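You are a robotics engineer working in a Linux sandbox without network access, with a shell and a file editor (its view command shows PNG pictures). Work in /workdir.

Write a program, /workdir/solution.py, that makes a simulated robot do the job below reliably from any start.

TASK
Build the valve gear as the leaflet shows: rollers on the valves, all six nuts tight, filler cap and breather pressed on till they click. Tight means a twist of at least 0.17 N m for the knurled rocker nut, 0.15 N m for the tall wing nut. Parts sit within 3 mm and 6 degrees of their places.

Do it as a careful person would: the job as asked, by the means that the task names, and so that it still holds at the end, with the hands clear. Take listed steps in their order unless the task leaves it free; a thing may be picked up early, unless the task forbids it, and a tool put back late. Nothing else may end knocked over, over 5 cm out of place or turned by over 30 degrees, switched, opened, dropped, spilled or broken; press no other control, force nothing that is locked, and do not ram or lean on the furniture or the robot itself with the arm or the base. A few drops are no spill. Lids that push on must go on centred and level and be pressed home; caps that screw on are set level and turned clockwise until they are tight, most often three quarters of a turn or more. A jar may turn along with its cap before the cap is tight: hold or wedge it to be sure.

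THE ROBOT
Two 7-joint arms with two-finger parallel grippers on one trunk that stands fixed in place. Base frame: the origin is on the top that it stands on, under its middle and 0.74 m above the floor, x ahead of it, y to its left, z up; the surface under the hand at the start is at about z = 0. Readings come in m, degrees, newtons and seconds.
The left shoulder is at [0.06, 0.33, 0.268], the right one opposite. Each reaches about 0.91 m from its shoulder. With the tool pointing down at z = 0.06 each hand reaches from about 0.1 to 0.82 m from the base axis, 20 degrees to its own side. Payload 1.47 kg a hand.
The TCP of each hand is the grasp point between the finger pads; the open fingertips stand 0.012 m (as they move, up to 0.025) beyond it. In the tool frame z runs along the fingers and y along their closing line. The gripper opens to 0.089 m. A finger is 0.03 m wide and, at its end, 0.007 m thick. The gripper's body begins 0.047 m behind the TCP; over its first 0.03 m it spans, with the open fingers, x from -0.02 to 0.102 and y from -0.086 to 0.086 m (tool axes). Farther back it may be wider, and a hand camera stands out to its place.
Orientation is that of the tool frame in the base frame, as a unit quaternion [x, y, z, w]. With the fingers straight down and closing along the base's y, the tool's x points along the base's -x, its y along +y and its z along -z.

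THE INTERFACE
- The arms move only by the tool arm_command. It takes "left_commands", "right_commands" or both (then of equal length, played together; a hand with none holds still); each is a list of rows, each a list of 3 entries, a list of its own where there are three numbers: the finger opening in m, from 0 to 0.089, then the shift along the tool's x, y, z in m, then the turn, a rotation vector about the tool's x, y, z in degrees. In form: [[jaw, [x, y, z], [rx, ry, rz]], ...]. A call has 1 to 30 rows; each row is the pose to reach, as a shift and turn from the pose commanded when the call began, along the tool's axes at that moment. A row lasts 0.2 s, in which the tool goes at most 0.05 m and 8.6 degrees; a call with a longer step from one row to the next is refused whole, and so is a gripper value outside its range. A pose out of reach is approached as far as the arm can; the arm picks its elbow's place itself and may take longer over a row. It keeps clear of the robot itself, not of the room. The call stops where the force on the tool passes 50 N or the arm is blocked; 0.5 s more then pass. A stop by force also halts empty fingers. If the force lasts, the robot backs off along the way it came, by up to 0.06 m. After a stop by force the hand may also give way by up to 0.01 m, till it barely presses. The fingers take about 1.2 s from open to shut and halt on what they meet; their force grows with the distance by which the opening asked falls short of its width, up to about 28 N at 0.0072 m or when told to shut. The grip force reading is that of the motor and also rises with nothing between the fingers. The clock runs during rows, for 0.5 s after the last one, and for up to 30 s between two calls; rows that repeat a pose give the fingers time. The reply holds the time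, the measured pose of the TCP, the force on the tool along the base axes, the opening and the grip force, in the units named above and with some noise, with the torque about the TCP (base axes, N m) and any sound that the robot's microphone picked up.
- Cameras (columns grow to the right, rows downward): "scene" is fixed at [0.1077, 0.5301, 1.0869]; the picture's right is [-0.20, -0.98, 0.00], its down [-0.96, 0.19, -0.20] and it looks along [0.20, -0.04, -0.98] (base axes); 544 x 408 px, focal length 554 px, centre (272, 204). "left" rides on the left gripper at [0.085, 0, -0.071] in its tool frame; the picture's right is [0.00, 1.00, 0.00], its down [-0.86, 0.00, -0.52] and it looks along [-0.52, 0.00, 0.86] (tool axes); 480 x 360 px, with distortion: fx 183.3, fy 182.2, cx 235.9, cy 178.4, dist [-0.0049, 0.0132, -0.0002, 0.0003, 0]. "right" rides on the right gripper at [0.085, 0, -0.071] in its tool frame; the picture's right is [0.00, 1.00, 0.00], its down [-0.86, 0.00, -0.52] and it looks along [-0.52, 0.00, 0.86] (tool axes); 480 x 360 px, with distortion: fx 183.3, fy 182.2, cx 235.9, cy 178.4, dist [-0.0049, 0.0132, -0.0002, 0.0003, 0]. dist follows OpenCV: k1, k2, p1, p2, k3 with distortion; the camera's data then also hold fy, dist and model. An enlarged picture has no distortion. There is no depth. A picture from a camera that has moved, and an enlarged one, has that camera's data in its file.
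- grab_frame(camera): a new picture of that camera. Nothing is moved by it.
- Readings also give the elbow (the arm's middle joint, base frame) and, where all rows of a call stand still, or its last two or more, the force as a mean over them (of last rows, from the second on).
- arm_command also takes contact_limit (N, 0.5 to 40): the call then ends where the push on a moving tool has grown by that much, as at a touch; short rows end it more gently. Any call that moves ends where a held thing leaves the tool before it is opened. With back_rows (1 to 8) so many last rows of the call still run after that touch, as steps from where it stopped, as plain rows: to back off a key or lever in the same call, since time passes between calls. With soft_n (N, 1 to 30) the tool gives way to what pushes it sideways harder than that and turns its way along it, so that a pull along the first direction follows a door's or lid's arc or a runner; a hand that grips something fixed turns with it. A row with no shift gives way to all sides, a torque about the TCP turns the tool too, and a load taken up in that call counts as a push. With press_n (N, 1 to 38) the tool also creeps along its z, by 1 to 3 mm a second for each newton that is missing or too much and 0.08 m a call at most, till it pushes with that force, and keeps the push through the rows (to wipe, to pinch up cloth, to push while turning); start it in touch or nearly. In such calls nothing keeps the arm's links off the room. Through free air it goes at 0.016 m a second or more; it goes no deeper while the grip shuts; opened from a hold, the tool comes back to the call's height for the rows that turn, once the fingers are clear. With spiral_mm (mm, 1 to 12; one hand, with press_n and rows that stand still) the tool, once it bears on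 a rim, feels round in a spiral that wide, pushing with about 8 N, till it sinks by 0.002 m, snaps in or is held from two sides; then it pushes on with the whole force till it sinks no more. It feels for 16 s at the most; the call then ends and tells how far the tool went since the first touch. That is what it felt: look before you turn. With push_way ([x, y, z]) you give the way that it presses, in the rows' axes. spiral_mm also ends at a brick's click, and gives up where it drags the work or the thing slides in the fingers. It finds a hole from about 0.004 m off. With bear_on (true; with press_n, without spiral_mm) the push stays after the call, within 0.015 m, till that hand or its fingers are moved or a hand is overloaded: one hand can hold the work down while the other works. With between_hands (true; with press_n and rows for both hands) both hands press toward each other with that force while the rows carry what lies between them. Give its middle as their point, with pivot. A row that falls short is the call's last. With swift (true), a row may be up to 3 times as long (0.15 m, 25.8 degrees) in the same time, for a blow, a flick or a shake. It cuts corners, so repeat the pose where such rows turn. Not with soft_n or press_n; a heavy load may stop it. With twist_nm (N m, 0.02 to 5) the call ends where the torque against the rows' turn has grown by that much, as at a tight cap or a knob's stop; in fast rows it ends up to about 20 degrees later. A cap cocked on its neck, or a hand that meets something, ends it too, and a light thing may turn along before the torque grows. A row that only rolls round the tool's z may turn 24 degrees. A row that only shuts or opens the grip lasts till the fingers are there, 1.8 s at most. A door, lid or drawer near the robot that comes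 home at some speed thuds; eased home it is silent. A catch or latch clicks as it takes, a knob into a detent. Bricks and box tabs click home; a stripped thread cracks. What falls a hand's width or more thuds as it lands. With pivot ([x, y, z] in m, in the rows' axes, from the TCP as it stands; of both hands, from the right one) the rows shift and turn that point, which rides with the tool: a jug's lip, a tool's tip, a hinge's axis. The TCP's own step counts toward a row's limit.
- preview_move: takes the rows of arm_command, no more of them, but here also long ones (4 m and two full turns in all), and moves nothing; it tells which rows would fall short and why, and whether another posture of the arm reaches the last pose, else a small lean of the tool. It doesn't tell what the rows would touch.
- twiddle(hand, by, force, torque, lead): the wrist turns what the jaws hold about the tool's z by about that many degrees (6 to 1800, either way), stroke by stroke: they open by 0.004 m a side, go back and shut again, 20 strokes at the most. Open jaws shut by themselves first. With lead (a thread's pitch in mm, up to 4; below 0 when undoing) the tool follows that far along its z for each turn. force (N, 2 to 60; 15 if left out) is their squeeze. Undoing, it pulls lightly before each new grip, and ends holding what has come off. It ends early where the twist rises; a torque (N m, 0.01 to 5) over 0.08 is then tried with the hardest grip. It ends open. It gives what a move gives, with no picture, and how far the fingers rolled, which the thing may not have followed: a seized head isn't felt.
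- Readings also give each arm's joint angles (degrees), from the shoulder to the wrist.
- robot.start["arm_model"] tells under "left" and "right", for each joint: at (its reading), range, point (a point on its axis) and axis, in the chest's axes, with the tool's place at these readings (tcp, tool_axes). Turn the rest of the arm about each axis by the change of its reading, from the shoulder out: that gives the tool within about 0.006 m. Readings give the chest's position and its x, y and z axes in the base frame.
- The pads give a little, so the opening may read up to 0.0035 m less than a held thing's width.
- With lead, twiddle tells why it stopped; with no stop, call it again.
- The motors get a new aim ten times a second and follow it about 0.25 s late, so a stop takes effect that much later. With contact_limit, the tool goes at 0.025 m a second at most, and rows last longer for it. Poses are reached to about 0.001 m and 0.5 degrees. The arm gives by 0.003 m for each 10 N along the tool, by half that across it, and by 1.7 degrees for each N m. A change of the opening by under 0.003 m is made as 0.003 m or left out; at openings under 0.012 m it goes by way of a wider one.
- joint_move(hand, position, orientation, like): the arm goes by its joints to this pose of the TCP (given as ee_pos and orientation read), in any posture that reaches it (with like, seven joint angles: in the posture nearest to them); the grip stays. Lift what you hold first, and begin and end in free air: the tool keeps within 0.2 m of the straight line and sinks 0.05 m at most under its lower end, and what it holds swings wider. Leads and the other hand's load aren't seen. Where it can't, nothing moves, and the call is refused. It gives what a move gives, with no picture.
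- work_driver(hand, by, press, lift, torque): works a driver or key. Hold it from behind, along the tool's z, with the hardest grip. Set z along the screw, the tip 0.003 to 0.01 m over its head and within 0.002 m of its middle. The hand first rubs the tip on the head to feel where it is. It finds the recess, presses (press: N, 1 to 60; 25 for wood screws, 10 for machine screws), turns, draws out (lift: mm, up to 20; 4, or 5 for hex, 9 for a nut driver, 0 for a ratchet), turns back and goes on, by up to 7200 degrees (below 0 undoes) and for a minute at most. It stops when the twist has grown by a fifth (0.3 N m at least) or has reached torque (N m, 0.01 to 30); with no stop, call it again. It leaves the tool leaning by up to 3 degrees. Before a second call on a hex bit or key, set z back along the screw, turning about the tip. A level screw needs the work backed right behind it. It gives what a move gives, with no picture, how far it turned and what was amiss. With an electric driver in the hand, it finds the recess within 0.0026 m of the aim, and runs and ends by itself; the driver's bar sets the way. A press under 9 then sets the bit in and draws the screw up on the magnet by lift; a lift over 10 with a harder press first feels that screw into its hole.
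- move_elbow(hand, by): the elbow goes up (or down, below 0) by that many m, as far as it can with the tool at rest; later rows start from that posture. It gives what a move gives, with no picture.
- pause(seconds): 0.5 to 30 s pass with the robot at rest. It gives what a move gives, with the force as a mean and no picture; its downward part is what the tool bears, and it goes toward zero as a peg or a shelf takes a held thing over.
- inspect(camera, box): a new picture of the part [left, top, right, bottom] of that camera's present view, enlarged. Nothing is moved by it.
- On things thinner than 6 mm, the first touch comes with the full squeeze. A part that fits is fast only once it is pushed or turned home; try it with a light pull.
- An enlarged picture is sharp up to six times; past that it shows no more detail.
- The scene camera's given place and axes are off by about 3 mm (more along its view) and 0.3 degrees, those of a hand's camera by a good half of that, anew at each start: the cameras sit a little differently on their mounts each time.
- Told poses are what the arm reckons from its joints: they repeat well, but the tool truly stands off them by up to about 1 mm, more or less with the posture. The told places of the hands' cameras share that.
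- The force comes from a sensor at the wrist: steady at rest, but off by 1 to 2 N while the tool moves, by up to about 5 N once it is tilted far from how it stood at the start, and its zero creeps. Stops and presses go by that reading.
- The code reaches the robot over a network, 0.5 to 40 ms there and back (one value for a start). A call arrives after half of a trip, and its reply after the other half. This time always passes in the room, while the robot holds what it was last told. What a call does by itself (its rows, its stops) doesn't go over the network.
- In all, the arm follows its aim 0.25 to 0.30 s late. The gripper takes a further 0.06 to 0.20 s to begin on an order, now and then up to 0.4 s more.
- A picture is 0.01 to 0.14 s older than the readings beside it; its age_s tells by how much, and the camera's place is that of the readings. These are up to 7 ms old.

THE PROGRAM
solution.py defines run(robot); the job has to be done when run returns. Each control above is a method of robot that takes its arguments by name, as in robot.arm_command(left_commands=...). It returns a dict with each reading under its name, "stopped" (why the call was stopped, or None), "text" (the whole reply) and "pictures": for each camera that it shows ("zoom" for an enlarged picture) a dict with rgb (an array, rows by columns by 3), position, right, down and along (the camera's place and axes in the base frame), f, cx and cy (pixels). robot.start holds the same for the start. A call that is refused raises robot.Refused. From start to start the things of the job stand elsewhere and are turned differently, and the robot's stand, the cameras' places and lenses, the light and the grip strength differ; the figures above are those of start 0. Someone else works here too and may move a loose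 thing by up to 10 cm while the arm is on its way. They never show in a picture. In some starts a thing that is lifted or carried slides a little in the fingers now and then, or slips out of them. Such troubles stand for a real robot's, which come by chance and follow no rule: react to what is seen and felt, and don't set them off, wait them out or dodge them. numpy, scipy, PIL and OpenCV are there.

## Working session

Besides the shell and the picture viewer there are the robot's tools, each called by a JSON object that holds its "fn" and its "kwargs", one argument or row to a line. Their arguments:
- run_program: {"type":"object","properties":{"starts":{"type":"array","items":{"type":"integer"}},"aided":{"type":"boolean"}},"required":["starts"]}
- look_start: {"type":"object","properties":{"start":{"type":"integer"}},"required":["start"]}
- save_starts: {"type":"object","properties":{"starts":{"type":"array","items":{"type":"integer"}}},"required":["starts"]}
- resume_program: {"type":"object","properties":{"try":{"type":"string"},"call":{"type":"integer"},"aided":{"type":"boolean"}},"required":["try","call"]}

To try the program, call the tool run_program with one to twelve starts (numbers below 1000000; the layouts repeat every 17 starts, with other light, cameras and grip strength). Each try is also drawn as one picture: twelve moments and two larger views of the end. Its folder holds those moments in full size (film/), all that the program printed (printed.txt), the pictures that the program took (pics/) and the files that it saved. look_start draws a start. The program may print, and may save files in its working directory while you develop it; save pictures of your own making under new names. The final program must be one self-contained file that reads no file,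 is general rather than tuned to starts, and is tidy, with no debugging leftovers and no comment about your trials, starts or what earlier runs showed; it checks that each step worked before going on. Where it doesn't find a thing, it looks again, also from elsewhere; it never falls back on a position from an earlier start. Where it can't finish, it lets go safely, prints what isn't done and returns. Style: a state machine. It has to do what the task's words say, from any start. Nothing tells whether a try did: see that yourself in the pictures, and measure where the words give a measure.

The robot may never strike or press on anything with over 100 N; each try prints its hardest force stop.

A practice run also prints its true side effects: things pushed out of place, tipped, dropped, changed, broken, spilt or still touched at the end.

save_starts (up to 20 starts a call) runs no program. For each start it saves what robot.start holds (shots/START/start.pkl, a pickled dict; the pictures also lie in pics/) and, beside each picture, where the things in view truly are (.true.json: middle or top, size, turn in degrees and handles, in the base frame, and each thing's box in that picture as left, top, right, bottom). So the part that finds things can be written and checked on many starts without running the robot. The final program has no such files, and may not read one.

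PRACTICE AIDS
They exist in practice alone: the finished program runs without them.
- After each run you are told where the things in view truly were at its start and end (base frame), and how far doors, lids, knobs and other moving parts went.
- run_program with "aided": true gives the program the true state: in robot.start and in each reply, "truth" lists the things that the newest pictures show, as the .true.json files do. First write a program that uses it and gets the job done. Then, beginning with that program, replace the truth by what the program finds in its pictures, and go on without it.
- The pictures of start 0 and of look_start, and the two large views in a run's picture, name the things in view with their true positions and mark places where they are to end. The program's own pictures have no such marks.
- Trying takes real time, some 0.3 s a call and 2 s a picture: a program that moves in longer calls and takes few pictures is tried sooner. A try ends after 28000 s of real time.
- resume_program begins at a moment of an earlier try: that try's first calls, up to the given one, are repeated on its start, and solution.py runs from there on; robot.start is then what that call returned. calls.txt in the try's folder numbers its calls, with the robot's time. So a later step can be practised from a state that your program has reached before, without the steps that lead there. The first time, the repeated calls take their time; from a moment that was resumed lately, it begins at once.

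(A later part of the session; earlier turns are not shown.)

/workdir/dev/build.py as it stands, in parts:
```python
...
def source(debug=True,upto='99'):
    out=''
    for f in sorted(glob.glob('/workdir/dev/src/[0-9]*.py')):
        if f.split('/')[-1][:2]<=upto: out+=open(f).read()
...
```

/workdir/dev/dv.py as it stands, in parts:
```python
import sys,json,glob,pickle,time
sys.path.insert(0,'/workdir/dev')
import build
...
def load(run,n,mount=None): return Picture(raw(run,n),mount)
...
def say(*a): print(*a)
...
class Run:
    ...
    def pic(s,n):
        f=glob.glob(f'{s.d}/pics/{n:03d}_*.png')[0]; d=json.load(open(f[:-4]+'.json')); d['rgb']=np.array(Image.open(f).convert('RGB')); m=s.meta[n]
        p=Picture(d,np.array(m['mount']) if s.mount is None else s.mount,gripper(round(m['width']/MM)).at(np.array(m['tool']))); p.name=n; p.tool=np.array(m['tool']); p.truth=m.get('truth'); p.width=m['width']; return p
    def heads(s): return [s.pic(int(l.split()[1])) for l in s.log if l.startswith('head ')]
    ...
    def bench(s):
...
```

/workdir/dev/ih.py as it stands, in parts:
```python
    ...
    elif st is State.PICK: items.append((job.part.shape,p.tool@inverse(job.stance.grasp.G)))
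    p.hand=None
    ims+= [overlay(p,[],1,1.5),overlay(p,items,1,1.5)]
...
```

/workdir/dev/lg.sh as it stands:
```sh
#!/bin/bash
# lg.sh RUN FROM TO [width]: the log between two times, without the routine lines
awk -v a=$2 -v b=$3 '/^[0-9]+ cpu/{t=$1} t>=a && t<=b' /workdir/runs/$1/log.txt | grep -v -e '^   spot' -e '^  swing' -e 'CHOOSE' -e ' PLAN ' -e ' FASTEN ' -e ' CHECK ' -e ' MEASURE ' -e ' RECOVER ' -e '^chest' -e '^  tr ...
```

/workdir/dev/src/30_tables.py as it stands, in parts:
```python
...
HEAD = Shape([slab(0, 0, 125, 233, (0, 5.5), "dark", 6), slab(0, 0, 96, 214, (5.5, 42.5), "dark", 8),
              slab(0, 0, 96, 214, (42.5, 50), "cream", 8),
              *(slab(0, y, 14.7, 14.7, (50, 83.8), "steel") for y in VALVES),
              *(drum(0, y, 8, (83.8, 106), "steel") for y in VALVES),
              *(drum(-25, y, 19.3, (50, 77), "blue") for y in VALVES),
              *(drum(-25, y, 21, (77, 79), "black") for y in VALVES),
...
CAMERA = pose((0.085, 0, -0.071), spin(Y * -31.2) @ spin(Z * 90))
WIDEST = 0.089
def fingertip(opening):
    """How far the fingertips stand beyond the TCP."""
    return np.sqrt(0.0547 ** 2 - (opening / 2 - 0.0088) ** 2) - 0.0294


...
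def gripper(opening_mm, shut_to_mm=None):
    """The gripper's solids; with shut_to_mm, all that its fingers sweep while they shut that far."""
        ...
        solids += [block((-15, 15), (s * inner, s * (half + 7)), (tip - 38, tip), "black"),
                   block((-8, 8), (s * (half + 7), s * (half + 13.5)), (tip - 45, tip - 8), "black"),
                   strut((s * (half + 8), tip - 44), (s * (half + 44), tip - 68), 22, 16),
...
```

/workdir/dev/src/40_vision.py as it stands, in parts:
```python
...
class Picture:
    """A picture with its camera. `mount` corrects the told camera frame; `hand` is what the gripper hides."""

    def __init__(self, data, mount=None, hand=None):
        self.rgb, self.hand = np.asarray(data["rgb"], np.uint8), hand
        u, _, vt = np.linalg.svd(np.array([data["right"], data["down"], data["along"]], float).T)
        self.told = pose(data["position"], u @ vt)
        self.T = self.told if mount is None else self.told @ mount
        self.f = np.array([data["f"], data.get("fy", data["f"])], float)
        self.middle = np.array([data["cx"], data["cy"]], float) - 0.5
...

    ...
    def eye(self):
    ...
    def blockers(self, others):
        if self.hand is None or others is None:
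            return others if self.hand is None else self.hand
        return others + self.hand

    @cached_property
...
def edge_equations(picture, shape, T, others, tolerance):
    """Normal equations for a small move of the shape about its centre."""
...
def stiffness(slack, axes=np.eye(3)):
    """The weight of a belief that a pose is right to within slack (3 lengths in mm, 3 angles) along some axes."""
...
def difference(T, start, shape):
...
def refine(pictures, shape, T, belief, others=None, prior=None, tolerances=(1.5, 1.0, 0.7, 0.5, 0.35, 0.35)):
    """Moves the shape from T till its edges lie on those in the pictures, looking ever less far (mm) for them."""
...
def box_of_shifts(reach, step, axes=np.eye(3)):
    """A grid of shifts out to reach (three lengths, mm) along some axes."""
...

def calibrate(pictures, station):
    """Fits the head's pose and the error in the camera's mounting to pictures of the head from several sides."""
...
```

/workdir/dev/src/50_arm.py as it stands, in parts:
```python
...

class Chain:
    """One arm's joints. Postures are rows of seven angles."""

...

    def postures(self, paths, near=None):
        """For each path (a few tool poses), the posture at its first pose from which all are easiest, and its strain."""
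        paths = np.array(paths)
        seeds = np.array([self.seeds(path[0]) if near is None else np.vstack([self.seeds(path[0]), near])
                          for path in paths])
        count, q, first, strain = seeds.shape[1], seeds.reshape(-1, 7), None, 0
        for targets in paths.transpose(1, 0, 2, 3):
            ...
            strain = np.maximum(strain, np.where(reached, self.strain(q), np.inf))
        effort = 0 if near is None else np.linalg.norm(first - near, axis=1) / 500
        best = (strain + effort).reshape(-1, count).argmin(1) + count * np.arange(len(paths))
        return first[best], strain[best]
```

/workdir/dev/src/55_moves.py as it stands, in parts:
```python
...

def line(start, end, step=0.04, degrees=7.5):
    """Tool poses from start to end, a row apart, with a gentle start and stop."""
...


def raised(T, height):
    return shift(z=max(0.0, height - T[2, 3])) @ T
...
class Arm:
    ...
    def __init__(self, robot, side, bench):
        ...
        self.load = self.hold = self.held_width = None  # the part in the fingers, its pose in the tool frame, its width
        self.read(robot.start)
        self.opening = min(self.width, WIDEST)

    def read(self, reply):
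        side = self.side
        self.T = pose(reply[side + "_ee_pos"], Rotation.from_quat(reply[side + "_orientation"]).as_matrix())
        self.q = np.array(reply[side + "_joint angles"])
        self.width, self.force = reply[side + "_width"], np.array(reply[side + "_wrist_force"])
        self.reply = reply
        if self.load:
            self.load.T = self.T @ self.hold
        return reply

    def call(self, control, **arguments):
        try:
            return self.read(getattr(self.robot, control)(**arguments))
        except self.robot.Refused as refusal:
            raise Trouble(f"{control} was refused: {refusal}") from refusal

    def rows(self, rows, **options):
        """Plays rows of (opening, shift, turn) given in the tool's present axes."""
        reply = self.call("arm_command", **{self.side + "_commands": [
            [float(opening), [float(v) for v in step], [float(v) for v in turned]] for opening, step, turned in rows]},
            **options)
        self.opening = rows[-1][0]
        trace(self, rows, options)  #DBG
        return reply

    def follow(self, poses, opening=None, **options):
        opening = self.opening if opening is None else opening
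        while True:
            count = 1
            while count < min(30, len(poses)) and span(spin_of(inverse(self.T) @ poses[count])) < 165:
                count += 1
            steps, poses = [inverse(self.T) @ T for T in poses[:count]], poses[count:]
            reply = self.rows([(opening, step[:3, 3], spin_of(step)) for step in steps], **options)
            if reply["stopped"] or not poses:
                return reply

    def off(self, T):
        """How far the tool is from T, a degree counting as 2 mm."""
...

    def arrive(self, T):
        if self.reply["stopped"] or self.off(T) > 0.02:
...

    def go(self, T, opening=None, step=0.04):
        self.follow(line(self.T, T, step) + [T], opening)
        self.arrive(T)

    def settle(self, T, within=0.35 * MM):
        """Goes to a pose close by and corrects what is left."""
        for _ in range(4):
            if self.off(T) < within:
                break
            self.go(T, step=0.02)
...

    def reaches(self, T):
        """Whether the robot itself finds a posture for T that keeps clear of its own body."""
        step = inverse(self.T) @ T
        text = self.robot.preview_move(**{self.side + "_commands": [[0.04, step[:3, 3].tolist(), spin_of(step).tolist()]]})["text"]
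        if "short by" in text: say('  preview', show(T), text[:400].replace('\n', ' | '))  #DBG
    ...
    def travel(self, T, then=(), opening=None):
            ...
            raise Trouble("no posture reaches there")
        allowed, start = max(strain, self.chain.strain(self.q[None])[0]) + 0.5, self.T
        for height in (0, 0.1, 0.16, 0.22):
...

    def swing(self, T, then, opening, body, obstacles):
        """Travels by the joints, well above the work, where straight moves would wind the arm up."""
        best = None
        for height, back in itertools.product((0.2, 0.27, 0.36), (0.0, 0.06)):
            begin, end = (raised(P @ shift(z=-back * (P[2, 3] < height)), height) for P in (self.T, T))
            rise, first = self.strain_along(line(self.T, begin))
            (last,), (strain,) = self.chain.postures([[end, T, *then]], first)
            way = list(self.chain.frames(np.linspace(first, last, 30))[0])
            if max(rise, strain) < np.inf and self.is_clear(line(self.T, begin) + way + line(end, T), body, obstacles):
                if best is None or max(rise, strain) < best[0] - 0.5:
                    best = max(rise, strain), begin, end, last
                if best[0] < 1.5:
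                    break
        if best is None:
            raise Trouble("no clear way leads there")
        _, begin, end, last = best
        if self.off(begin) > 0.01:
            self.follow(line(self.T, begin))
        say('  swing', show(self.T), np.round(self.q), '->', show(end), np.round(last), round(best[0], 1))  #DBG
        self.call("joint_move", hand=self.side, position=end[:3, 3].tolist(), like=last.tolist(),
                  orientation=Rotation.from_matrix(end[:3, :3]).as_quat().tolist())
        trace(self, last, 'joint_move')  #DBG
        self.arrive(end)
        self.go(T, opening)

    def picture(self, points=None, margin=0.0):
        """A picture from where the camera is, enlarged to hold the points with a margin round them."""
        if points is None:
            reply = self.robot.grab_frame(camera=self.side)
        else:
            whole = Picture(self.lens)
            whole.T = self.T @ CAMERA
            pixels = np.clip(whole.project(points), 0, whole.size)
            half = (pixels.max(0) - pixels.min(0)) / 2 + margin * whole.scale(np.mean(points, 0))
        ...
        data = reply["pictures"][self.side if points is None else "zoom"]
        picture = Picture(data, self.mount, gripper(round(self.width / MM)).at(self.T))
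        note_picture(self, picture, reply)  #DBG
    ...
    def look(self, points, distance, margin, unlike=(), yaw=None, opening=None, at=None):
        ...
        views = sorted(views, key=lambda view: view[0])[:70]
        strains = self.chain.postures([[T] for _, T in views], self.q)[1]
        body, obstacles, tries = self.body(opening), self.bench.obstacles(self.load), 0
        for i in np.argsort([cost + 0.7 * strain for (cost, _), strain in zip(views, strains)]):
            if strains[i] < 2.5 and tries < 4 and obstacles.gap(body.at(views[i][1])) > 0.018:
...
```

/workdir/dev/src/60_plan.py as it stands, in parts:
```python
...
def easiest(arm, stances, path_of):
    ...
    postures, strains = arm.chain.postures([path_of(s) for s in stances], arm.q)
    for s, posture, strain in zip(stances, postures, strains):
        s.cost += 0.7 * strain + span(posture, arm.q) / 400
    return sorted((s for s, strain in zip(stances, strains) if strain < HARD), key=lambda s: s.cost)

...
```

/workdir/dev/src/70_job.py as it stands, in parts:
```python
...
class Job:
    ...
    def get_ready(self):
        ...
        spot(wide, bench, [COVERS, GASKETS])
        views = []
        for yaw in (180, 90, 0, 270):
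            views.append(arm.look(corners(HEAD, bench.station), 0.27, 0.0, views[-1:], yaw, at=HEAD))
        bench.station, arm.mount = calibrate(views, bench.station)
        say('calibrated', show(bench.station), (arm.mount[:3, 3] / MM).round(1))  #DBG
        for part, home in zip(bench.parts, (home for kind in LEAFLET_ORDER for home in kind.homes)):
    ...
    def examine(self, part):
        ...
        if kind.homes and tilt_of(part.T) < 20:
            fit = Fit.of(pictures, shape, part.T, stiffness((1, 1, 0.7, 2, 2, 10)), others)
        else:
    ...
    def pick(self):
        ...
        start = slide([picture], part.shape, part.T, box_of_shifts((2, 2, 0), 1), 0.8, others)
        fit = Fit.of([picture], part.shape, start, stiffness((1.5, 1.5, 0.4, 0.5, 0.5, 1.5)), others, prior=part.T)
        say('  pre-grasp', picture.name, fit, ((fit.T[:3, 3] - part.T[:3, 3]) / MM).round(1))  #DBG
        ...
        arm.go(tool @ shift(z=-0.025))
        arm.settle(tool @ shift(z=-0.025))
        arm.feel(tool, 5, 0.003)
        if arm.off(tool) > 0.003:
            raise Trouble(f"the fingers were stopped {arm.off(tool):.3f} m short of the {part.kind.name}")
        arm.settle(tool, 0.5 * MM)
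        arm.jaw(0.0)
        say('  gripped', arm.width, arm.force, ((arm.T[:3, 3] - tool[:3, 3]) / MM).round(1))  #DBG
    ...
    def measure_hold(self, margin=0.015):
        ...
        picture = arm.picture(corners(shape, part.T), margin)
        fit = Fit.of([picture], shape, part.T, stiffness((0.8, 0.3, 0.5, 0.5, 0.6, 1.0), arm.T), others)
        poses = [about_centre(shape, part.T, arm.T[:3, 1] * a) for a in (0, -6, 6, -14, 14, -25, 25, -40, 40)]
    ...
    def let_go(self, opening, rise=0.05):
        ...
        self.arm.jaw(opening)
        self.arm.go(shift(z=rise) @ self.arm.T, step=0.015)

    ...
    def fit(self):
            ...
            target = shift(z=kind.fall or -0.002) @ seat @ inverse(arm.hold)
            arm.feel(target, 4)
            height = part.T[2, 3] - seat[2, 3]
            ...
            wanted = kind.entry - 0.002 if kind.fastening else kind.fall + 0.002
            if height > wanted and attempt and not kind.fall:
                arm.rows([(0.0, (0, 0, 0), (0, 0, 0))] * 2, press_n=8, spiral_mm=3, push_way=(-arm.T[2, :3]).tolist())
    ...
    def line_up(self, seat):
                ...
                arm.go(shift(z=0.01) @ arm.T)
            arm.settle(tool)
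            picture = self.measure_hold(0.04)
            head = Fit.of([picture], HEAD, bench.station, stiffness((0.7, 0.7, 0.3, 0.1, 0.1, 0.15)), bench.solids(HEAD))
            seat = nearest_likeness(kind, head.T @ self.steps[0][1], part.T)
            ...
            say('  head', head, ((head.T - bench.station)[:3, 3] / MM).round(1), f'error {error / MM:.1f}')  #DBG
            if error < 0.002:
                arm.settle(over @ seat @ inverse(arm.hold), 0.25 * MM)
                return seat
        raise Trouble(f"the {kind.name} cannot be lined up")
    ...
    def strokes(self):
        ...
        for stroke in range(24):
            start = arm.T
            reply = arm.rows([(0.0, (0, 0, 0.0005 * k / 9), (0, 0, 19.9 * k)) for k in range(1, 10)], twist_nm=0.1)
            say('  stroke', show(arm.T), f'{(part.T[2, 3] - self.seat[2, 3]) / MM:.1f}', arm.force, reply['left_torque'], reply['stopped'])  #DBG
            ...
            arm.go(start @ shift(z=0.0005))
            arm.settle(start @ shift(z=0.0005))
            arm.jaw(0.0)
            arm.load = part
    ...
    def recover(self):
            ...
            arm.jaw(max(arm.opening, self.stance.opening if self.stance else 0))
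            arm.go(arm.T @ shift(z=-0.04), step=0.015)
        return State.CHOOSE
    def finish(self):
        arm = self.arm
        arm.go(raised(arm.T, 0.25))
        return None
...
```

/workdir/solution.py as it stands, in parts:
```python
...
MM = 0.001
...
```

```bash
cd /workdir && python3 - <<'EOF'
def edit(p,*pairs):
    p='/workdir/dev/src/'+p; s=open(p).read()
    for a,b in pairs:
        assert s.count(a)==1,(p,a,s.count(a)); s=s.replace(a,b)
    open(p,'w').write(s)
open('/workdir/dev/ed.py','w').write('''def edit(p,*pairs):
    p='/workdir/dev/src/'+p; s=open(p).read()
    for a,b in pairs:
        assert s.count(a)==1,(p,a,s.count(a)); s=s.replace(a,b)
    open(p,'w').write(s)
def between(p,start,end,new):
    p='/workdir/dev/src/'+p; s=open(p).read()
    assert s.count(start)==1,(p,start,s.count(start))
    i=s.index(start); j=s.index(end,i+1) if end else len(s)
    open(p,'w').write(s[:i]+new+s[j:])
''')
import sys; sys.path.insert(0,'/workdir/dev')
from ed import *
edit('30_tables.py',("    return np.sqrt(0.0547 ** 2 - (opening / 2 - 0.0088) ** 2) - 0.0294\n",
'''    return np.sqrt(0.055 ** 2 - (opening / 2 - 0.009) ** 2) - 0.03


def fingers(opening):
    """The ends of the fingers, as the hand camera sees them."""
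    half, tip = opening / 2 / MM, fingertip(opening) / MM
    return Shape([block((-x, x), (s * (half + inner), s * (half + outer)), (tip - 36, tip - short), "black") for s in (-1, 1)
                  for x, inner, outer, short in ((15, 0, 2.2, 2), (15, 2.2, 7, 0), (8, 7, 13, 11))])
'''),("(tip - 45, tip - 8)","(tip - 45, tip - 10)"))
edit('40_vision.py',('''    def __init__(self, data, mount=None, hand=None):
        self.rgb, self.hand = np.asarray(data["rgb"], np.uint8), hand
        u, _, vt = np.linalg.svd(np.array([data["right"], data["down"], data["along"]], float).T)
        self.told = pose(data["position"], u @ vt)
        self.T = self.told if mount is None else self.told @ mount
''','''    def __init__(self, data, tool, width, mount):
        self.rgb, self.tool, self.width = np.asarray(data["rgb"], np.uint8), tool, width
        u, _, vt = np.linalg.svd(np.array([data["right"], data["down"], data["along"]], float).T)
        self.told = pose(carry(tool, CAMERA[:3, 3]), u @ vt)
        self.T, self.hand = self.told @ mount, gripper(round(width / MM)).at(tool)
'''),('''    """A picture with its camera. `mount` corrects the told camera frame; `hand` is what the gripper hides."""''',
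'''    """A picture of the hand camera, with the tool's pose and opening; `mount` corrects the told camera frame."""'''),
('''        if self.hand is None or others is None:
            return others if self.hand is None else self.hand
        return others + self.hand
''','''        return self.hand if others is None else others + self.hand
'''))
between('40_vision.py','def calibrate(',None,'''def calibrate(views, close_ups, station):
    """Fits the head's pose and the error in the camera's mounting to views of the head and close-ups of the fingers."""
    prior = shift(*station[:2, 3]) @ turn(Z, yaw_of(station))
    A, b = np.zeros((12, 12)), np.zeros(12)
    A[:6, :6], A[6:, 6:] = stiffness((50, 50, 0.5, 0.15, 0.15, 5)), stiffness((1.7, 1.7, 1.7, 0.2, 0.2, 0.2))
    for picture in views + close_ups:
        if picture in views:
            shape, expected, slack = HEAD, prior, (0.6, 0.6, 0.6, 0.1, 0.1, 0.1)
            T = slide([picture], shape, station, box_of_shifts((7, 7, 0), 1), 1.2)
        else:
            shape, expected, slack = fingers(picture.width), picture.tool, (0.2, 0.2, 0.2, 0.1, 0.1, 0.1)
            picture.hand = Solids.of([])
            T = slide([picture], shape, expected, box_of_shifts((5, 5, 5), 1), 0.8)
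        T = refine([picture], shape, T, stiffness((5, 5, 3, 0.3, 0.3, 1)))
        measured = edge_equations(picture, shape, T, None, 0.4 * MM)[0]
        weight = np.linalg.inv(np.linalg.inv(measured + np.eye(6)) + np.linalg.inv(stiffness(slack)))
        R, arm = picture.told[:3, :3], carry(T, shape.centre) - picture.eye
        J = np.hstack([np.eye(6) * (shape is HEAD), -np.block([[R, np.cross(R.T, arm).T], [np.zeros((3, 3)), R]])])
        A, b = A + J.T @ weight @ J, b + J.T @ weight @ difference(T, expected, shape)
        say('  view', picture.name, show(T) if shape is HEAD else (((inverse(expected) @ T)[:3, 3] / MM).round(1), spin_of(inverse(expected) @ T).round(2)))  #DBG
    answer = np.linalg.solve(A, b)
    return nudge(prior, answer[:6], carry(prior, HEAD.centre)), nudge(pose(), answer[6:], np.zeros(3))
''')
between('55_moves.py','        self.read(robot.start)\n','    def arrive(','''        self.read(robot.start)
        self.aim, self.opening = self.T, min(self.width, WIDEST)  # what was last commanded

    def read(self, reply):
        side = self.side
        self.T = pose(reply[side + "_ee_pos"], Rotation.from_quat(reply[side + "_orientation"]).as_matrix())
        self.q = np.array(reply[side + "_joint angles"])
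        self.width, self.force = reply[side + "_width"], np.array(reply[side + "_wrist_force"])
        self.reply = reply
        if self.load:
            self.load.T = self.T @ self.hold

    def call(self, control, aim=None, **arguments):
        """Calls a control that moves the arm, and keeps track of the commanded pose, which rows start from."""
        try:
            self.read(getattr(self.robot, control)(**arguments))
        except self.robot.Refused as refusal:
            raise Trouble(f"{control} was refused: {refusal}") from refusal
        followed = aim is not None and not self.reply["stopped"] and self.off(aim) < 0.003
        self.aim = between(aim, self.T, 0.25) if followed else self.T
        return self.reply

    def rows(self, rows, **options):
        """Plays rows of (opening, shift, turn) given in the tool's present axes."""
        opening, step, turned = rows[-1]
        commands = [[float(jaw), [float(v) for v in a], [float(v) for v in b]] for jaw, a, b in rows]
        self.call("arm_command", self.aim @ pose(step, spin(turned)), **{self.side + "_commands": commands}, **options)
        self.opening = opening
        trace(self, rows, options)  #DBG
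        return self.reply

    def follow(self, poses, opening=None, **options):
        opening = self.opening if opening is None else opening
        while True:
            count = 1
            while count < min(30, len(poses)) and span(spin_of(inverse(self.aim) @ poses[count])) < 165:
                count += 1
            steps, poses = [inverse(self.aim) @ T for T in poses[:count]], poses[count:]
            reply = self.rows([(opening, step[:3, 3], spin_of(step)) for step in steps], **options)
            if reply["stopped"] or not poses:
                return reply

    def off(self, T):
        """How far the tool is from T, a degree counting as 2 mm."""
        return max(span(self.T[:3, 3], T[:3, 3]), 2 * MM * span(spin_of(inverse(self.T) @ T)))

''')
between('55_moves.py','    def go(','    def reaches(','''    def go(self, T, opening=None, step=0.04):
        self.follow(line(self.aim, T, step) + [T], opening)
        self.arrive(T)

    def feel(self, T, limit, step=0.002):
        """Goes slowly towards T and tells whether a touch stopped it."""
        return bool(self.follow(line(self.aim, T, step, 2) + [T], contact_limit=limit)["stopped"])

''')
between('55_moves.py','def line(','def raised(','''def between(start, end, fraction):
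    turned = spin(fraction * spin_of(end @ inverse(start)))
    return pose(start[:3, 3] + fraction * (end[:3, 3] - start[:3, 3]), turned @ start[:3, :3])


def line(start, end, step=0.04, degrees=7.5):
    """Tool poses from start to end, a row apart, with a gentle start and stop."""
    count = int(np.ceil(max(span(end[:3, 3], start[:3, 3]) / step, span(spin_of(end @ inverse(start))) / degrees, 1)))
    return [between(start, end, f) for f in (np.append(np.arange(count) + 0.5, count) / count if count > 1 else [1.0])]


''')
between('55_moves.py','    def swing(','    def picture(','''    def swing(self, T, then, opening, body, obstacles):
        """Travels by the joints, well above the work, where straight moves would wind the arm up."""
        ways = []
        for height, back in itertools.product((0.2, 0.27, 0.36), (0.0, 0.06)):
            begin, end = (raised(P @ shift(z=-back * (P[2, 3] < height)), height) for P in (self.aim, T))
            rise, first = self.strain_along(line(self.aim, begin))
            (last,), (strain,) = self.chain.postures([[end, T, *then]], first)
            if max(rise, strain) == np.inf:
                continue
            for joints in self.chain.ways(first, last):
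                poses = list(self.chain.frames(joints)[0])
                if self.is_clear(line(self.aim, begin) + poses + line(end, T), body, obstacles):
                    ways.append((max(rise, strain) + 0.2 * len(ways), begin, joints, poses[:-1] + [end]))
                    break
            if ways and ways[-1][0] < 1.5:
                break
        if not ways:
            raise Trouble("no clear way leads there")
        _, begin, joints, poses = min(ways, key=lambda way: way[0])
        say('  swing', show(self.T), np.round(self.q), '->', show(poses[-1]), np.round(joints[-1]), len(joints))  #DBG
        if self.off(begin) > 0.01:
            self.follow(line(self.aim, begin))
        gone = np.cumsum([span(a[:3, 3], b[:3, 3]) for a, b in zip(poses, poses[1:])])
        stops = np.searchsorted(gone, np.linspace(0, gone[-1], int(gone[-1] / 0.28) + 2)[1:-1])
        for i in [*(stops + 1), len(poses) - 1]:
            self.call("joint_move", hand=self.side, position=poses[i][:3, 3].tolist(), like=joints[i].tolist(),
                      orientation=Rotation.from_matrix(poses[i][:3, :3]).as_quat().tolist())
            trace(self, [], f'joint_move {np.round(joints[i])}')  #DBG
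            self.arrive(poses[i])
        self.go(T, opening)

''')
edit('55_moves.py',("""            whole = Picture(self.lens)
            whole.T = self.T @ CAMERA
""","""            whole = Picture(self.lens, self.T, self.width, self.mount)
            whole.T = self.T @ CAMERA
"""),("picture = Picture(data, self.mount, gripper(round(self.width / MM)).at(self.T))","picture = Picture(data, self.T, self.width, self.mount)"),
("allowed, start = max(strain, self.chain.strain(self.q[None])[0]) + 0.5, self.T","allowed, start = max(strain, self.chain.strain(self.q[None])[0]) + 0.5, self.aim"),
("        step = inverse(self.T) @ T\n        text","        step = inverse(self.aim) @ T\n        text"),
("""        strains = self.chain.postures([[T] for _, T in views], self.q)[1]
""","""        postures, strains = self.chain.postures([[T] for _, T in views], self.q)
"""),
("np.argsort([cost + 0.7 * strain for (cost, _), strain in zip(views, strains)])","np.argsort([cost for cost, _ in views] + 0.7 * strains + effort(self.q, postures))"))
edit('50_arm.py',("""        effort = 0 if near is None else np.linalg.norm(first - near, axis=1) / 500
        best = (strain + effort).reshape(-1, count).argmin(1) + count * np.arange(len(paths))
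        return first[best], strain[best]
""","""        best = (strain + effort(near, first)).reshape(-1, count).argmin(1) + count * np.arange(len(paths))
        return first[best], strain[best]

    def ways(self, first, last):
        \"\"\"Yields ways from posture to posture that keep off the robot: straight, or with the arm more stretched.\"\"\"
        least = min(0.01, *self.room(np.array([first, last]))) - 0.005
        wave = np.sin(np.linspace(0, np.pi, 31))[:, None]
        for shoulder, elbow in ((0, 0), (-15, -20), (10, -25), (-25, -45), (20, -50)):
            way = np.linspace(first, last, 31) + wave * (0, shoulder, 0, elbow, 0, 0, 0)
            if ((way > self.low) & (way < self.high)).all() and self.room(way).min() > least:
                yield way
"""),("    def postures(self, paths, near=None):","    def postures(self, paths, near):"),
("""        seeds = np.array([self.seeds(path[0]) if near is None else np.vstack([self.seeds(path[0]), near])
                          for path in paths])
""","""        seeds = np.array([np.vstack([self.seeds(path[0]), near]) for path in paths])
"""),
("class Chain:","""def effort(posture, others):
    \"\"\"What it takes to go from a posture to each of the others; flipping the wrist over takes more.\"\"\"
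    return np.linalg.norm(others - posture, axis=1) / 500 + 0.5 * (others[:, 5] * posture[5] < 0)


class Chain:"""))
edit('60_plan.py',("""    for s, posture, strain in zip(stances, postures, strains):
        s.cost += 0.7 * strain + span(posture, arm.q) / 400
""","""    for s, cost in zip(stances, 0.7 * strains + effort(arm.q, postures)):
        s.cost += cost
"""))
edit('70_job.py',("""        views = []
        for yaw in (180, 90, 0, 270):
            views.append(arm.look(corners(HEAD, bench.station), 0.27, 0.0, views[-1:], yaw, at=HEAD))
        bench.station, arm.mount = calibrate(views, bench.station)
""","""        views, close_ups = [], []
        for yaw, opening in ((180, 0.085), (90, 0.06), (0, 0.03), (270, 0.07)):
            views.append(arm.look(corners(HEAD, bench.station), 0.27, 0.0, views[-1:], yaw, opening, HEAD))
            close_ups.append(arm.picture(corners(fingers(arm.width), arm.T), 0.005))
        bench.station, arm.mount = calibrate(views, close_ups, bench.station)
"""),("stiffness((1, 1, 0.7, 2, 2, 10))","stiffness((1, 1, 0.7, 0.2, 0.2, 10))"),
("stiffness((1.5, 1.5, 0.4, 0.5, 0.5, 1.5))","stiffness((1.5, 1.5, 0.3, 0.1, 0.1, 1.5))"),
("""        arm.settle(tool @ shift(z=-0.025))
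""",""),("        arm.settle(tool, 0.5 * MM)\n",""),
("stiffness((0.8, 0.3, 0.5, 0.5, 0.6, 1.0), arm.T)","stiffness((0.6, 0.2, 0.3, 0.2, 0.2, 0.5), arm.T)"),
("""            if height > wanted and attempt and not kind.fall:""","""            if height > wanted and not kind.fall:"""),
("arm.feel(target, 4)","arm.feel(target, 6)"),
("""            arm.settle(tool)
            picture""","""            picture"""),
("stiffness((0.7, 0.7, 0.3, 0.1, 0.1, 0.15))","stiffness((1.5, 1.5, 0.5, 0.15, 0.15, 0.2))"),
("""            if error < 0.002:
                arm.settle(over @ seat @ inverse(arm.hold), 0.25 * MM)
""","""            if error < 0.003:
                arm.go(over @ seat @ inverse(arm.hold))
"""),("            arm.settle(start @ shift(z=0.0005))\n",""),("            start = arm.T\n","            start = arm.aim\n"))
s=open('/workdir/dev/src/70_job.py').read()
import re
s=re.sub(r'@ arm\.T\b(?=[,)])','@ arm.aim',s).replace('@ self.arm.T,','@ self.arm.aim,').replace('arm.go(arm.T @','arm.go(arm.aim @').replace('raised(arm.T','raised(arm.aim')
open('/workdir/dev/src/70_job.py','w').write(s)
s=open('/workdir/dev/dv.py').read()
s=s.replace("p=Picture(d,np.array(m['mount']) if s.mount is None else s.mount,gripper(round(m['width']/MM)).at(np.array(m['tool'])));","p=Picture(d,np.array(m['tool']),m['width'],np.array(m['mount']) if s.mount is None else s.mount);")
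open('/workdir/dev/dv.py','w').write(s)
EOF
sed -i 's/p.hand=None/p.hand=Solids.of([])/' dev/ih.py; grep -n 'arm.aim' dev/src/70_job.py | cut -c1-140; python3 dev/build.py; python3 -m pyflakes solution.py 2>&1 | head
```

```text
213:        if arm.feel(shift(z=0.03) @ arm.aim, 12, 0.004):
215:        arm.go(shift(z=0.025) @ arm.aim)
241:        self.arm.go(shift(z=rise) @ self.arm.aim, step=0.015)
286:            arm.go(shift(z=kind.entry + 0.006 - height) @ arm.aim, step=0.01)
298:                arm.go(shift(z=0.01) @ arm.aim)
330:            start = arm.aim
376:            arm.go(shift(z=0.04) @ arm.aim, step=0.01)
385:            arm.go(arm.aim @ shift(z=-0.04), step=0.015)
390:        arm.go(raised(arm.aim, 0.25))
python3.13: No module named pyflakes
```

{"fn": "run_program", "kwargs": {
  "starts": [0,3,10],
  "aided": true
}}

```text
start 0: the program ran to its end; ended at 661 s after 415 calls; force stops 0; side effects: none; picture: runs/017_start0/film.png
truly, at the start (base frame, m): pushrod middle [0.326, 0.331, 0.039], turned -90.0 degrees; rocker arm middle [0.148, 0.518, 0.01], turned 73.0 degrees; pushrod middle [0.326, 0.291, 0.039], turned -90.0 degrees; rocker arm middle [0.169, 0.434, 0.01], turned 106.0 degrees; pushrod middle [0.326, 0.251, 0.039], turned -90.0 degrees; rocker arm middle [0.347, 0.757, 0.018], turned -178.0 degrees; pushrod middle [0.326, 0.211, 0.039], turned -90.0 degrees; rocker arm middle [0.16, 0.661, 0.01], turned -102.0 degrees; pushrod guide middle [0.419, 0.496, 0.005], turned -39.0 degrees; pushrod guide middle [0.485, 0.508, 0.005], turned -98.0 degrees; cork gasket middle [0.45, 0.678, 0.014], turned -90.0 degrees; clear rocker cover middle [0.449, 0.33, 0.043], turned 81.0 degrees; knurled rocker nut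 middle [0.165, 0.588, 0.008], turned -62.0 degrees; knurled rocker nut middle [0.124, 0.716, 0.008], turned -72.0 degrees; knurled rocker nut middle [0.276, 0.734, 0.012], turned -64.0 degrees; knurled rocker nut middle [0.273, 0.68, 0.012], turned 73.0 degrees
truly, at the end (base frame, m): rocker arm middle [0.29, 0.472, 0.088], turned -90.0 degrees; rocker arm middle [0.29, 0.513, 0.088], turned -90.0 degrees; rocker arm middle [0.29, 0.433, 0.088], turned -90.0 degrees; pushrod middle [0.314, 0.433, 0.049], turned 55.0 degrees; rocker arm middle [0.172, 0.725, 0.008], turned 85.0 degrees; pushrod guide middle [0.315, 0.533, 0.055], turned -90.0 degrees; pushrod guide middle [0.314, 0.453, 0.055], turned -90.0 degrees; cork gasket middle [0.45, 0.678, 0.014], turned -90.0 degrees; clear rocker cover middle [0.449, 0.33, 0.043], turned 81.0 degrees; knurled rocker nut middle [0.165, 0.588, 0.008], turned -62.0 degrees; knurled rocker nut middle [0.128, 0.652, 0.008], turned -75.0 degrees; knurled rocker nut middle [0.276, 0.734, 0.012], turned -64.0 degrees; knurled rocker nut middle [0.273, 0.68, 0.012], turned 73.0 degrees; tall wing nut middle [0.254, 0.326, 0.062], turned -90.0 degrees; tall wing nut middle [0.254, 0.216, 0.062], turned -90.0 degrees; oil filler cap middle [0.279, 0.276, 0.03], turned -100.0 degrees
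Not done: rocker (1), knurled nut (4), gasket (1), cover (1), wing nut (2), breather (1), filler cap (1)

start 3: the program ran to its end; ended at 442 s after 283 calls; force stops 0; side effects: twin guide is still touched; picture: runs/017_start3/film.png
truly, at the start (base frame, m): pushrod middle [0.326, 0.33, 0.039], turned -90.0 degrees; rocker arm middle [0.281, 0.738, 0.017], turned -81.0 degrees; pushrod middle [0.326, 0.29, 0.039], turned -90.0 degrees; rocker arm middle [0.127, 0.668, 0.01], turned 58.0 degrees; pushrod middle [0.326, 0.25, 0.039], turned -90.0 degrees; rocker arm middle [0.343, 0.618, 0.013], turned -108.0 degrees; pushrod middle [0.326, 0.21, 0.039], turned -90.0 degrees; rocker arm middle [0.156, 0.764, 0.01], turned 42.0 degrees; pushrod guide middle [0.38, 0.499, 0.005], turned -157.0 degrees; pushrod guide middle [0.473, 0.514, 0.005], turned -66.0 degrees; cork gasket middle [0.45, 0.677, 0.014], turned -90.0 degrees; clear rocker cover middle [0.431, 0.335, 0.043], turned -82.0 degrees; knurled rocker nut middle [0.368, 0.549, 0.008], turned -126.0 degrees; knurled rocker nut middle [0.075, 0.567, 0.008], turned -60.0 degrees; knurled rocker nut middle [0.173, 0.511, 0.008], turned -45.0 degrees; knurled rocker nut middle [0.402, 0.815, 0.008], turned -80.0 degrees
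truly, at the end (base frame, m): pushrod middle [0.315, 0.553, 0.049], turned 37.0 degrees; rocker arm middle [0.281, 0.738, 0.017], turned -81.0 degrees; pushrod middle [0.315, 0.513, 0.049], turned 36.0 degrees; rocker arm middle [0.127, 0.668, 0.01], turned 58.0 degrees; pushrod middle [0.315, 0.472, 0.049], turned -177.0 degrees; rocker arm middle [0.343, 0.618, 0.013], turned -108.0 degrees; pushrod middle [0.315, 0.433, 0.049], turned -88.0 degrees; rocker arm middle [0.156, 0.764, 0.01], turned 42.0 degrees; pushrod guide middle [0.525, 0.671, 0.371], turned 161.0 degrees; pushrod guide middle [0.49, 0.512, 0.005], turned -120.0 degrees; cork gasket middle [0.45, 0.677, 0.014], turned -90.0 degrees; clear rocker cover middle [0.431, 0.335, 0.043], turned -82.0 degrees; knurled rocker nut middle [0.368, 0.549, 0.008], turned -126.0 degrees; knurled rocker nut middle [0.075, 0.567, 0.008], turned -60.0 degrees; knurled rocker nut middle [0.173, 0.511, 0.008], turned -45.0 degrees; knurled rocker nut middle [0.402, 0.815, 0.008], turned -80.0 degrees
Not done: pushrod guide (2), rocker (4), knurled nut (4), gasket (1), cover (1), wing nut (2), breather (1), filler cap (1)

start 10: the program ran to its end; ended at 368 s after 242 calls; force stops 0; side effects: twin guide is still touched; picture: runs/017_start10/film.png
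truly, at the start (base frame, m): pushrod middle [0.326, 0.331, 0.039], turned -90.0 degrees; rocker arm middle [0.369, 0.833, 0.01], turned 96.0 degrees; pushrod middle [0.326, 0.291, 0.039], turned -90.0 degrees; rocker arm middle [0.116, 0.781, 0.01], turned 77.0 degrees; pushrod middle [0.326, 0.251, 0.039], turned -90.0 degrees; rocker arm middle [0.284, 0.742, 0.016], turned -74.0 degrees; pushrod middle [0.326, 0.211, 0.039], turned -90.0 degrees; rocker arm middle [0.202, 0.581, 0.01], turned -23.0 degrees; pushrod guide middle [0.118, 0.574, 0.005], turned 54.0 degrees; pushrod guide middle [0.137, 0.465, 0.005], turned -77.0 degrees; cork gasket middle [0.45, 0.678, 0.014], turned -90.0 degrees; clear rocker cover middle [0.427, 0.385, 0.043], turned -81.0 degrees; knurled rocker nut middle [0.217, 0.682, 0.008], turned -91.0 degrees; knurled rocker nut middle [0.253, 0.826, 0.008], turned 104.0 degrees; knurled rocker nut middle [0.085, 0.668, 0.008], turned 124.0 degrees; knurled rocker nut middle [0.288, 0.629, 0.008], turned 83.0 degrees
truly, at the end (base frame, m): pushrod middle [0.315, 0.552, 0.049], turned 50.0 degrees; rocker arm middle [0.369, 0.833, 0.01], turned 96.0 degrees; rocker arm middle [0.116, 0.781, 0.01], turned 77.0 degrees; rocker arm middle [0.284, 0.742, 0.016], turned -74.0 degrees; pushrod middle [0.315, 0.433, 0.049], turned 25.0 degrees; rocker arm middle [0.202, 0.581, 0.01], turned -23.0 degrees; pushrod guide middle [0.336, 0.689, 0.233], turned 90.0 degrees; pushrod guide middle [0.491, 0.211, 0.005], turned -120.0 degrees; cork gasket middle [0.45, 0.678, 0.014], turned -90.0 degrees; clear rocker cover middle [0.427, 0.385, 0.043], turned -81.0 degrees; knurled rocker nut middle [0.217, 0.682, 0.008], turned -91.0 degrees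; knurled rocker nut middle [0.253, 0.826, 0.008], turned 104.0 degrees; knurled rocker nut middle [0.085, 0.668, 0.008], turned 124.0 degrees; knurled rocker nut middle [0.288, 0.629, 0.008], turned 83.0 degrees; tall wing nut middle [0.254, 0.326, 0.062], turned -90.0 degrees; tall wing nut middle [0.254, 0.216, 0.062], turned -90.0 degrees
Not done: pushrod guide (2), rocker (4), knurled nut (4), gasket (1), cover (1), wing nut (2), breather (1), filler cap (1)
```

```bash
cd /workdir && for s in 0 3 10; do grep -e '^  view' -e calibrated runs/017_start$s/log.txt | cut -c1-120; grep -e lowered -e 'spiral to' -e TROUBLE runs/017_start$s/log.txt | cut -c1-60 | uniq -c | head -20; done
```

```text
  view 11 (288.1,493.0,3.9) yaw -0.0 tilt 0.1
  view 14 (289.2,493.8,2.7) yaw -0.0 tilt 0.1
  view 18 (288.9,491.7,3.0) yaw -0.1 tilt 0.2
  view 21 (288.0,491.3,2.0) yaw 0.0 tilt 0.2
  view 12 (array([1.8, 0.9, 4.4]), array([ 0.03, -0.08,  0.21]))
  view 15 (array([1.2, 0.7, 0.3]), array([ 0.12, -0.05,  0.12]))
  view 19 (array([1.6, 0.3, 0.7]), array([-0.01, -0.06,  0.11]))
  view 22 (array([ 1.9, -0.3, -1.4]), array([-0.48, -0.1 , -1.11]))
calibrated (288.6,492.4,2.5) yaw -0.1 tilt 0.1 [-0.3  1.9  0.1]
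      1   lowered 0 to -1.4 [-0.3  0.2  0.2] [-0.04, -0.03, 0.01] No
      1   lowered 0 to 35.3 [-0.1  0.4  0.8] [-0.06, 0.03, 0.0] stop
      1   spiral to 32.1 190.0, -250.0]
      1   lowered 1 to -0.5 [ 2.3 -0.8  3. ] [-0.11, -0.02, 0.0] Non
      1   lowered 0 to -0.8 [ 0.  -0.1  3. ] [-0.12, 0.02, 0.0] None
      1   lowered 0 to -0.6 [-1.4  0.3  3.1] [-0.13, 0.02, 0.01] Non
      1   lowered 0 to 1.3 [-0.1  0.1  0.8] [-0.02, 0.0, 0.0] stoppe
      1   lowered 0 to -0.3 [-0.4 -0.1  3.5] [-0.15, -0.01, -0.01] N
      3 TROUBLE FIT joint_move was refused: it found no way there; n
      1 TROUBLE PICK no clear way leads there
      1 TROUBLE PICK joint_move was refused: it found no way there; 
      1 TROUBLE PICK the fingers did not close on the rocker
      1 TROUBLE PICK the arm fell short by 0.001 m: stopped in row 2
      1 TROUBLE PICK the rocker is no longer where it was
      1   lowered 0 to -0.7 [ 3.3 -0.8  1.1] [-0.12, 0.0, 0.0] None
      1   lowered 0 to 21.8 [-0.5  0.5  0.8] [-0.08, 0.03, -0.03] st
      1   spiral to -0.5 001, 0.268]
      1   lowered 0 to 0.2 [0.5 0.8 0.5] [-0.15, 0.06, -0.02] stoppe
     14 TROUBLE PLAN no grasp reaches the rocker
  view 11 (290.4,491.8,-0.6) yaw -0.0 tilt 0.0
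  view 14 (289.9,491.4,-0.6) yaw 0.0 tilt 0.0
  view 18 (290.4,492.1,-0.6) yaw -0.0 tilt 0.0
  view 21 (290.5,493.0,-1.6) yaw -0.0 tilt 0.2
  view 12 (array([-2.5,  0.5,  2.8]), array([ 0.51,  0.11, -1.29]))
  view 15 (array([-0.3, -0.3,  2.3]), array([ 0.03, -0.05,  0.18]))
  view 19 (array([ 0.5, -0.2, -0.2]), array([-0.03, -0.17, -0.05]))
  view 22 (array([ 0.3, -0.2, -0.3]), array([-0.04, -0.13,  0.08]))
calibrated (290.3,492.1,0.1) yaw -0.1 tilt 0.0 [ 0.2  0.2 -1.1]
      1   lowered 0 to -0.5 [1.  0.9 3.8] [0.0, -0.07, 0.0] None
      1   lowered 0 to -0.4 [-1.2 -0.4  3.3] [0.0, 0.03, 0.0] None
      1   lowered 0 to -1.3 [-0.3  0.6  0.9] [0.01, 0.03, 0.01] None
      1   lowered 0 to -0.2 [-1.6 -0.6  4.7] [-0.11, 0.06, 0.0] None
     12 TROUBLE FIT joint_move was refused: it found no way there; n
  view 11 (289.6,493.1,2.3) yaw 0.3 tilt 0.1
  view 14 (290.8,492.8,1.5) yaw 0.2 tilt 0.0
  view 18 (290.1,490.7,1.8) yaw 0.1 tilt 0.0
  view 21 (287.9,490.6,0.7) yaw 0.2 tilt 0.2
  view 12 (array([1.4, 2.3, 2.5]), array([ 0.09, -0.1 ,  1.28]))
  view 15 (array([ 2.4,  0.4, -2.6]), array([-0.83, -0.11, -1.71]))
  view 19 (array([ 1.4,  1.1, -3.2]), array([-0.02, -0.15, -0.04]))
  view 22 (array([0.7, 1.5, 1.4]), array([-0.03,  0.14,  0.  ]))
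calibrated (289.6,491.8,0.9) yaw 0.0 tilt 0.1 [-0.9  0.9  1. ]
      1   lowered 0 to -1.0 [-0.4 -0.3  2. ] [0.03, -0.08, 0.0] None
      1   lowered 0 to -0.3 [-0.4 -0.3  0.4] [0.01, -0.03, -0.02] st
      1   lowered 0 to 0.4 [ 0.9 -0.7  3.7] [0.0, -0.05, -0.01] None
      1   lowered 0 to 0.8 [-0.2 -0.1  0.3] [0.0, 0.03, -0.02] stopp
      2 TROUBLE PICK joint_move was refused: it found no way there; 
     11 TROUBLE FIT joint_move was refused: it found no way there; n
```

```bash
cd /workdir && dev/lg.sh 017_start0 500 680 | uniq | head -40
```

```text
  check 362 <(287.9,471.6,80.8) yaw -0.4 tilt 1.5 m218 e0.69 t0.92> [-0.9 -0.8  0.5] [-1.5 -0.1 -0.3]
508 cpu53 SEARCH 12 rocker
known: g nut [252, 216, 63] 0.00; g nut [253, 326, 63] 0.00; cover [451, 331, 40] 0.36; asket [450, 683, 11] 0.67; d nut [123, 718, 6] 0.54; ather [63, 660, 21] 0.59; d nut [164, 589, 8] 0.56; d nut [273, 681, 
  examined rocker [402, 404] <(184.1,497.3,3.1) yaw -169.6 tilt 0.2 m500 e0.65 t0.96> from (184.9,496.3,0.0) yaw -169.8 tilt 1.4
  plan seat (187.4,497.9,31.7) yaw -169.6 tilt 10.2v pitch 10 open 0.033 1.3
572 cpu65 PICK 12 rocker
  pre-grasp 407 <(185.7,497.7,3.2) yaw -169.6 tilt 0.2 m241 e0.70 t0.95> [1.6 0.4 0.2]
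  gripped 0.0208 [0.9 0.7 0.3] [-0.2  0.3  0.3]
  true [-0.1  0.1 -3.4] yaw -0 tilt 0/0.3
  hold 413 <(185.1,498.0,57.9) yaw -170.0 tilt 0.3 m163 e0.64 t0.71> [0.2 0.2 0. ] [-0.  -0.1  0.4] <(185.3,498.2,57.6) yaw -170.0 tilt 0.6 m163 e0.64 t0.71> [-0.1  0.3  0.2] [-0.6 -0.7  0.3]
587 cpu65 FIT 12 rocker
  true [ 2.2  0.7 -2.8] yaw 0 tilt 0/0.2
  hold 419 <(288.7,512.5,108.2) yaw 0.3 tilt 0.2 m114 e0.57 t0.58> [ 0.2 -0.2  0.2] [ 0.  -0.  -0.3] <(288.2,512.5,107.7) yaw 0.4 tilt 0.7 m117 e0.57 t0.58> [-0.3 -0.3  0.6] [ 0.3 -0.5 -0.3]
  head <(287.7,492.4,2.9) yaw -0.1 tilt 0.2 m964 e0.49 t0.67> [-0.9 -0.1  0.4] error 0.8
  lowered 0 to 0.2 [0.5 0.8 0.5] [-0.15, 0.06, -0.02] TOUCH
  check 424 <(287.6,513.0,80.5) yaw -0.3 tilt 0.8 m215 e0.69 t0.90> [-1.1  0.6  0.2] [ 0.5  0.5 -0.3]
606 cpu66 SEARCH 11 rocker
known: g nut [252, 216, 63] 0.00; g nut [253, 326, 63] 0.00; cover [451, 331, 40] 0.36; asket [450, 683, 11] 0.67; d nut [123, 718, 6] 0.54; ather [63, 660, 21] 0.59; d nut [164, 589, 8] 0.56; d nut [273, 681, 
  examined rocker [430, 432] <(170.2,723.8,18.0) yaw -5.3 tilt 0.2v m460 e0.62 t0.94> from (170.1,724.4,18.4) yaw -5.8 tilt 4.7v
  third view 434 <(170.4,723.9,18.3) yaw -5.0 tilt 0.5v m718 e0.62 t0.95>
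  examined knurled nut [436, 438] <(123.1,714.9,2.4) yaw 3.8 tilt 2.4 m187 e0.80 t0.76> from (122.8,717.3,-1.5) yaw 0.0 tilt 4.6
  third view 441 <(123.0,714.4,1.4) yaw 2.6 tilt 0.1 m270 e0.76 t0.79>
  plan move (123.0,714.4,32.4) yaw -147.4 tilt 0.1v pitch 0 open 0.034 0.1
631 cpu73 PICK 11 knurled nut
  pre-grasp 444 <(123.8,715.7,1.5) yaw 2.7 tilt 0.1 m93 e0.69 t0.90> [0.8 1.2 0.1]
  gripped 0.0221 [0.4 0.5 0.3] [-0.1 -0.7 -0.4]
  true [-0.9  0.4 -0.9] yaw 15 tilt 0/0.1
  hold 450 <(125.6,716.3,56.5) yaw 2.7 tilt 0.2 m84 e0.64 t0.87> [-0.9  0.2 -0. ] [-0.   0.1 -0. ] <(124.9,716.1,56.9) yaw 2.7 tilt 2.1 m88 e0.68 t0.88> [-0.3  0.4 -0.4] [-0.6  2.  -0. ]
643 cpu74 LAY_DOWN 11 knurled nut
  laid (129.7,652.8,1.5) yaw 0.2 tilt 0.2 [0.4 0.9 0.2]
657 cpu77 FINISH 11 rocker
```

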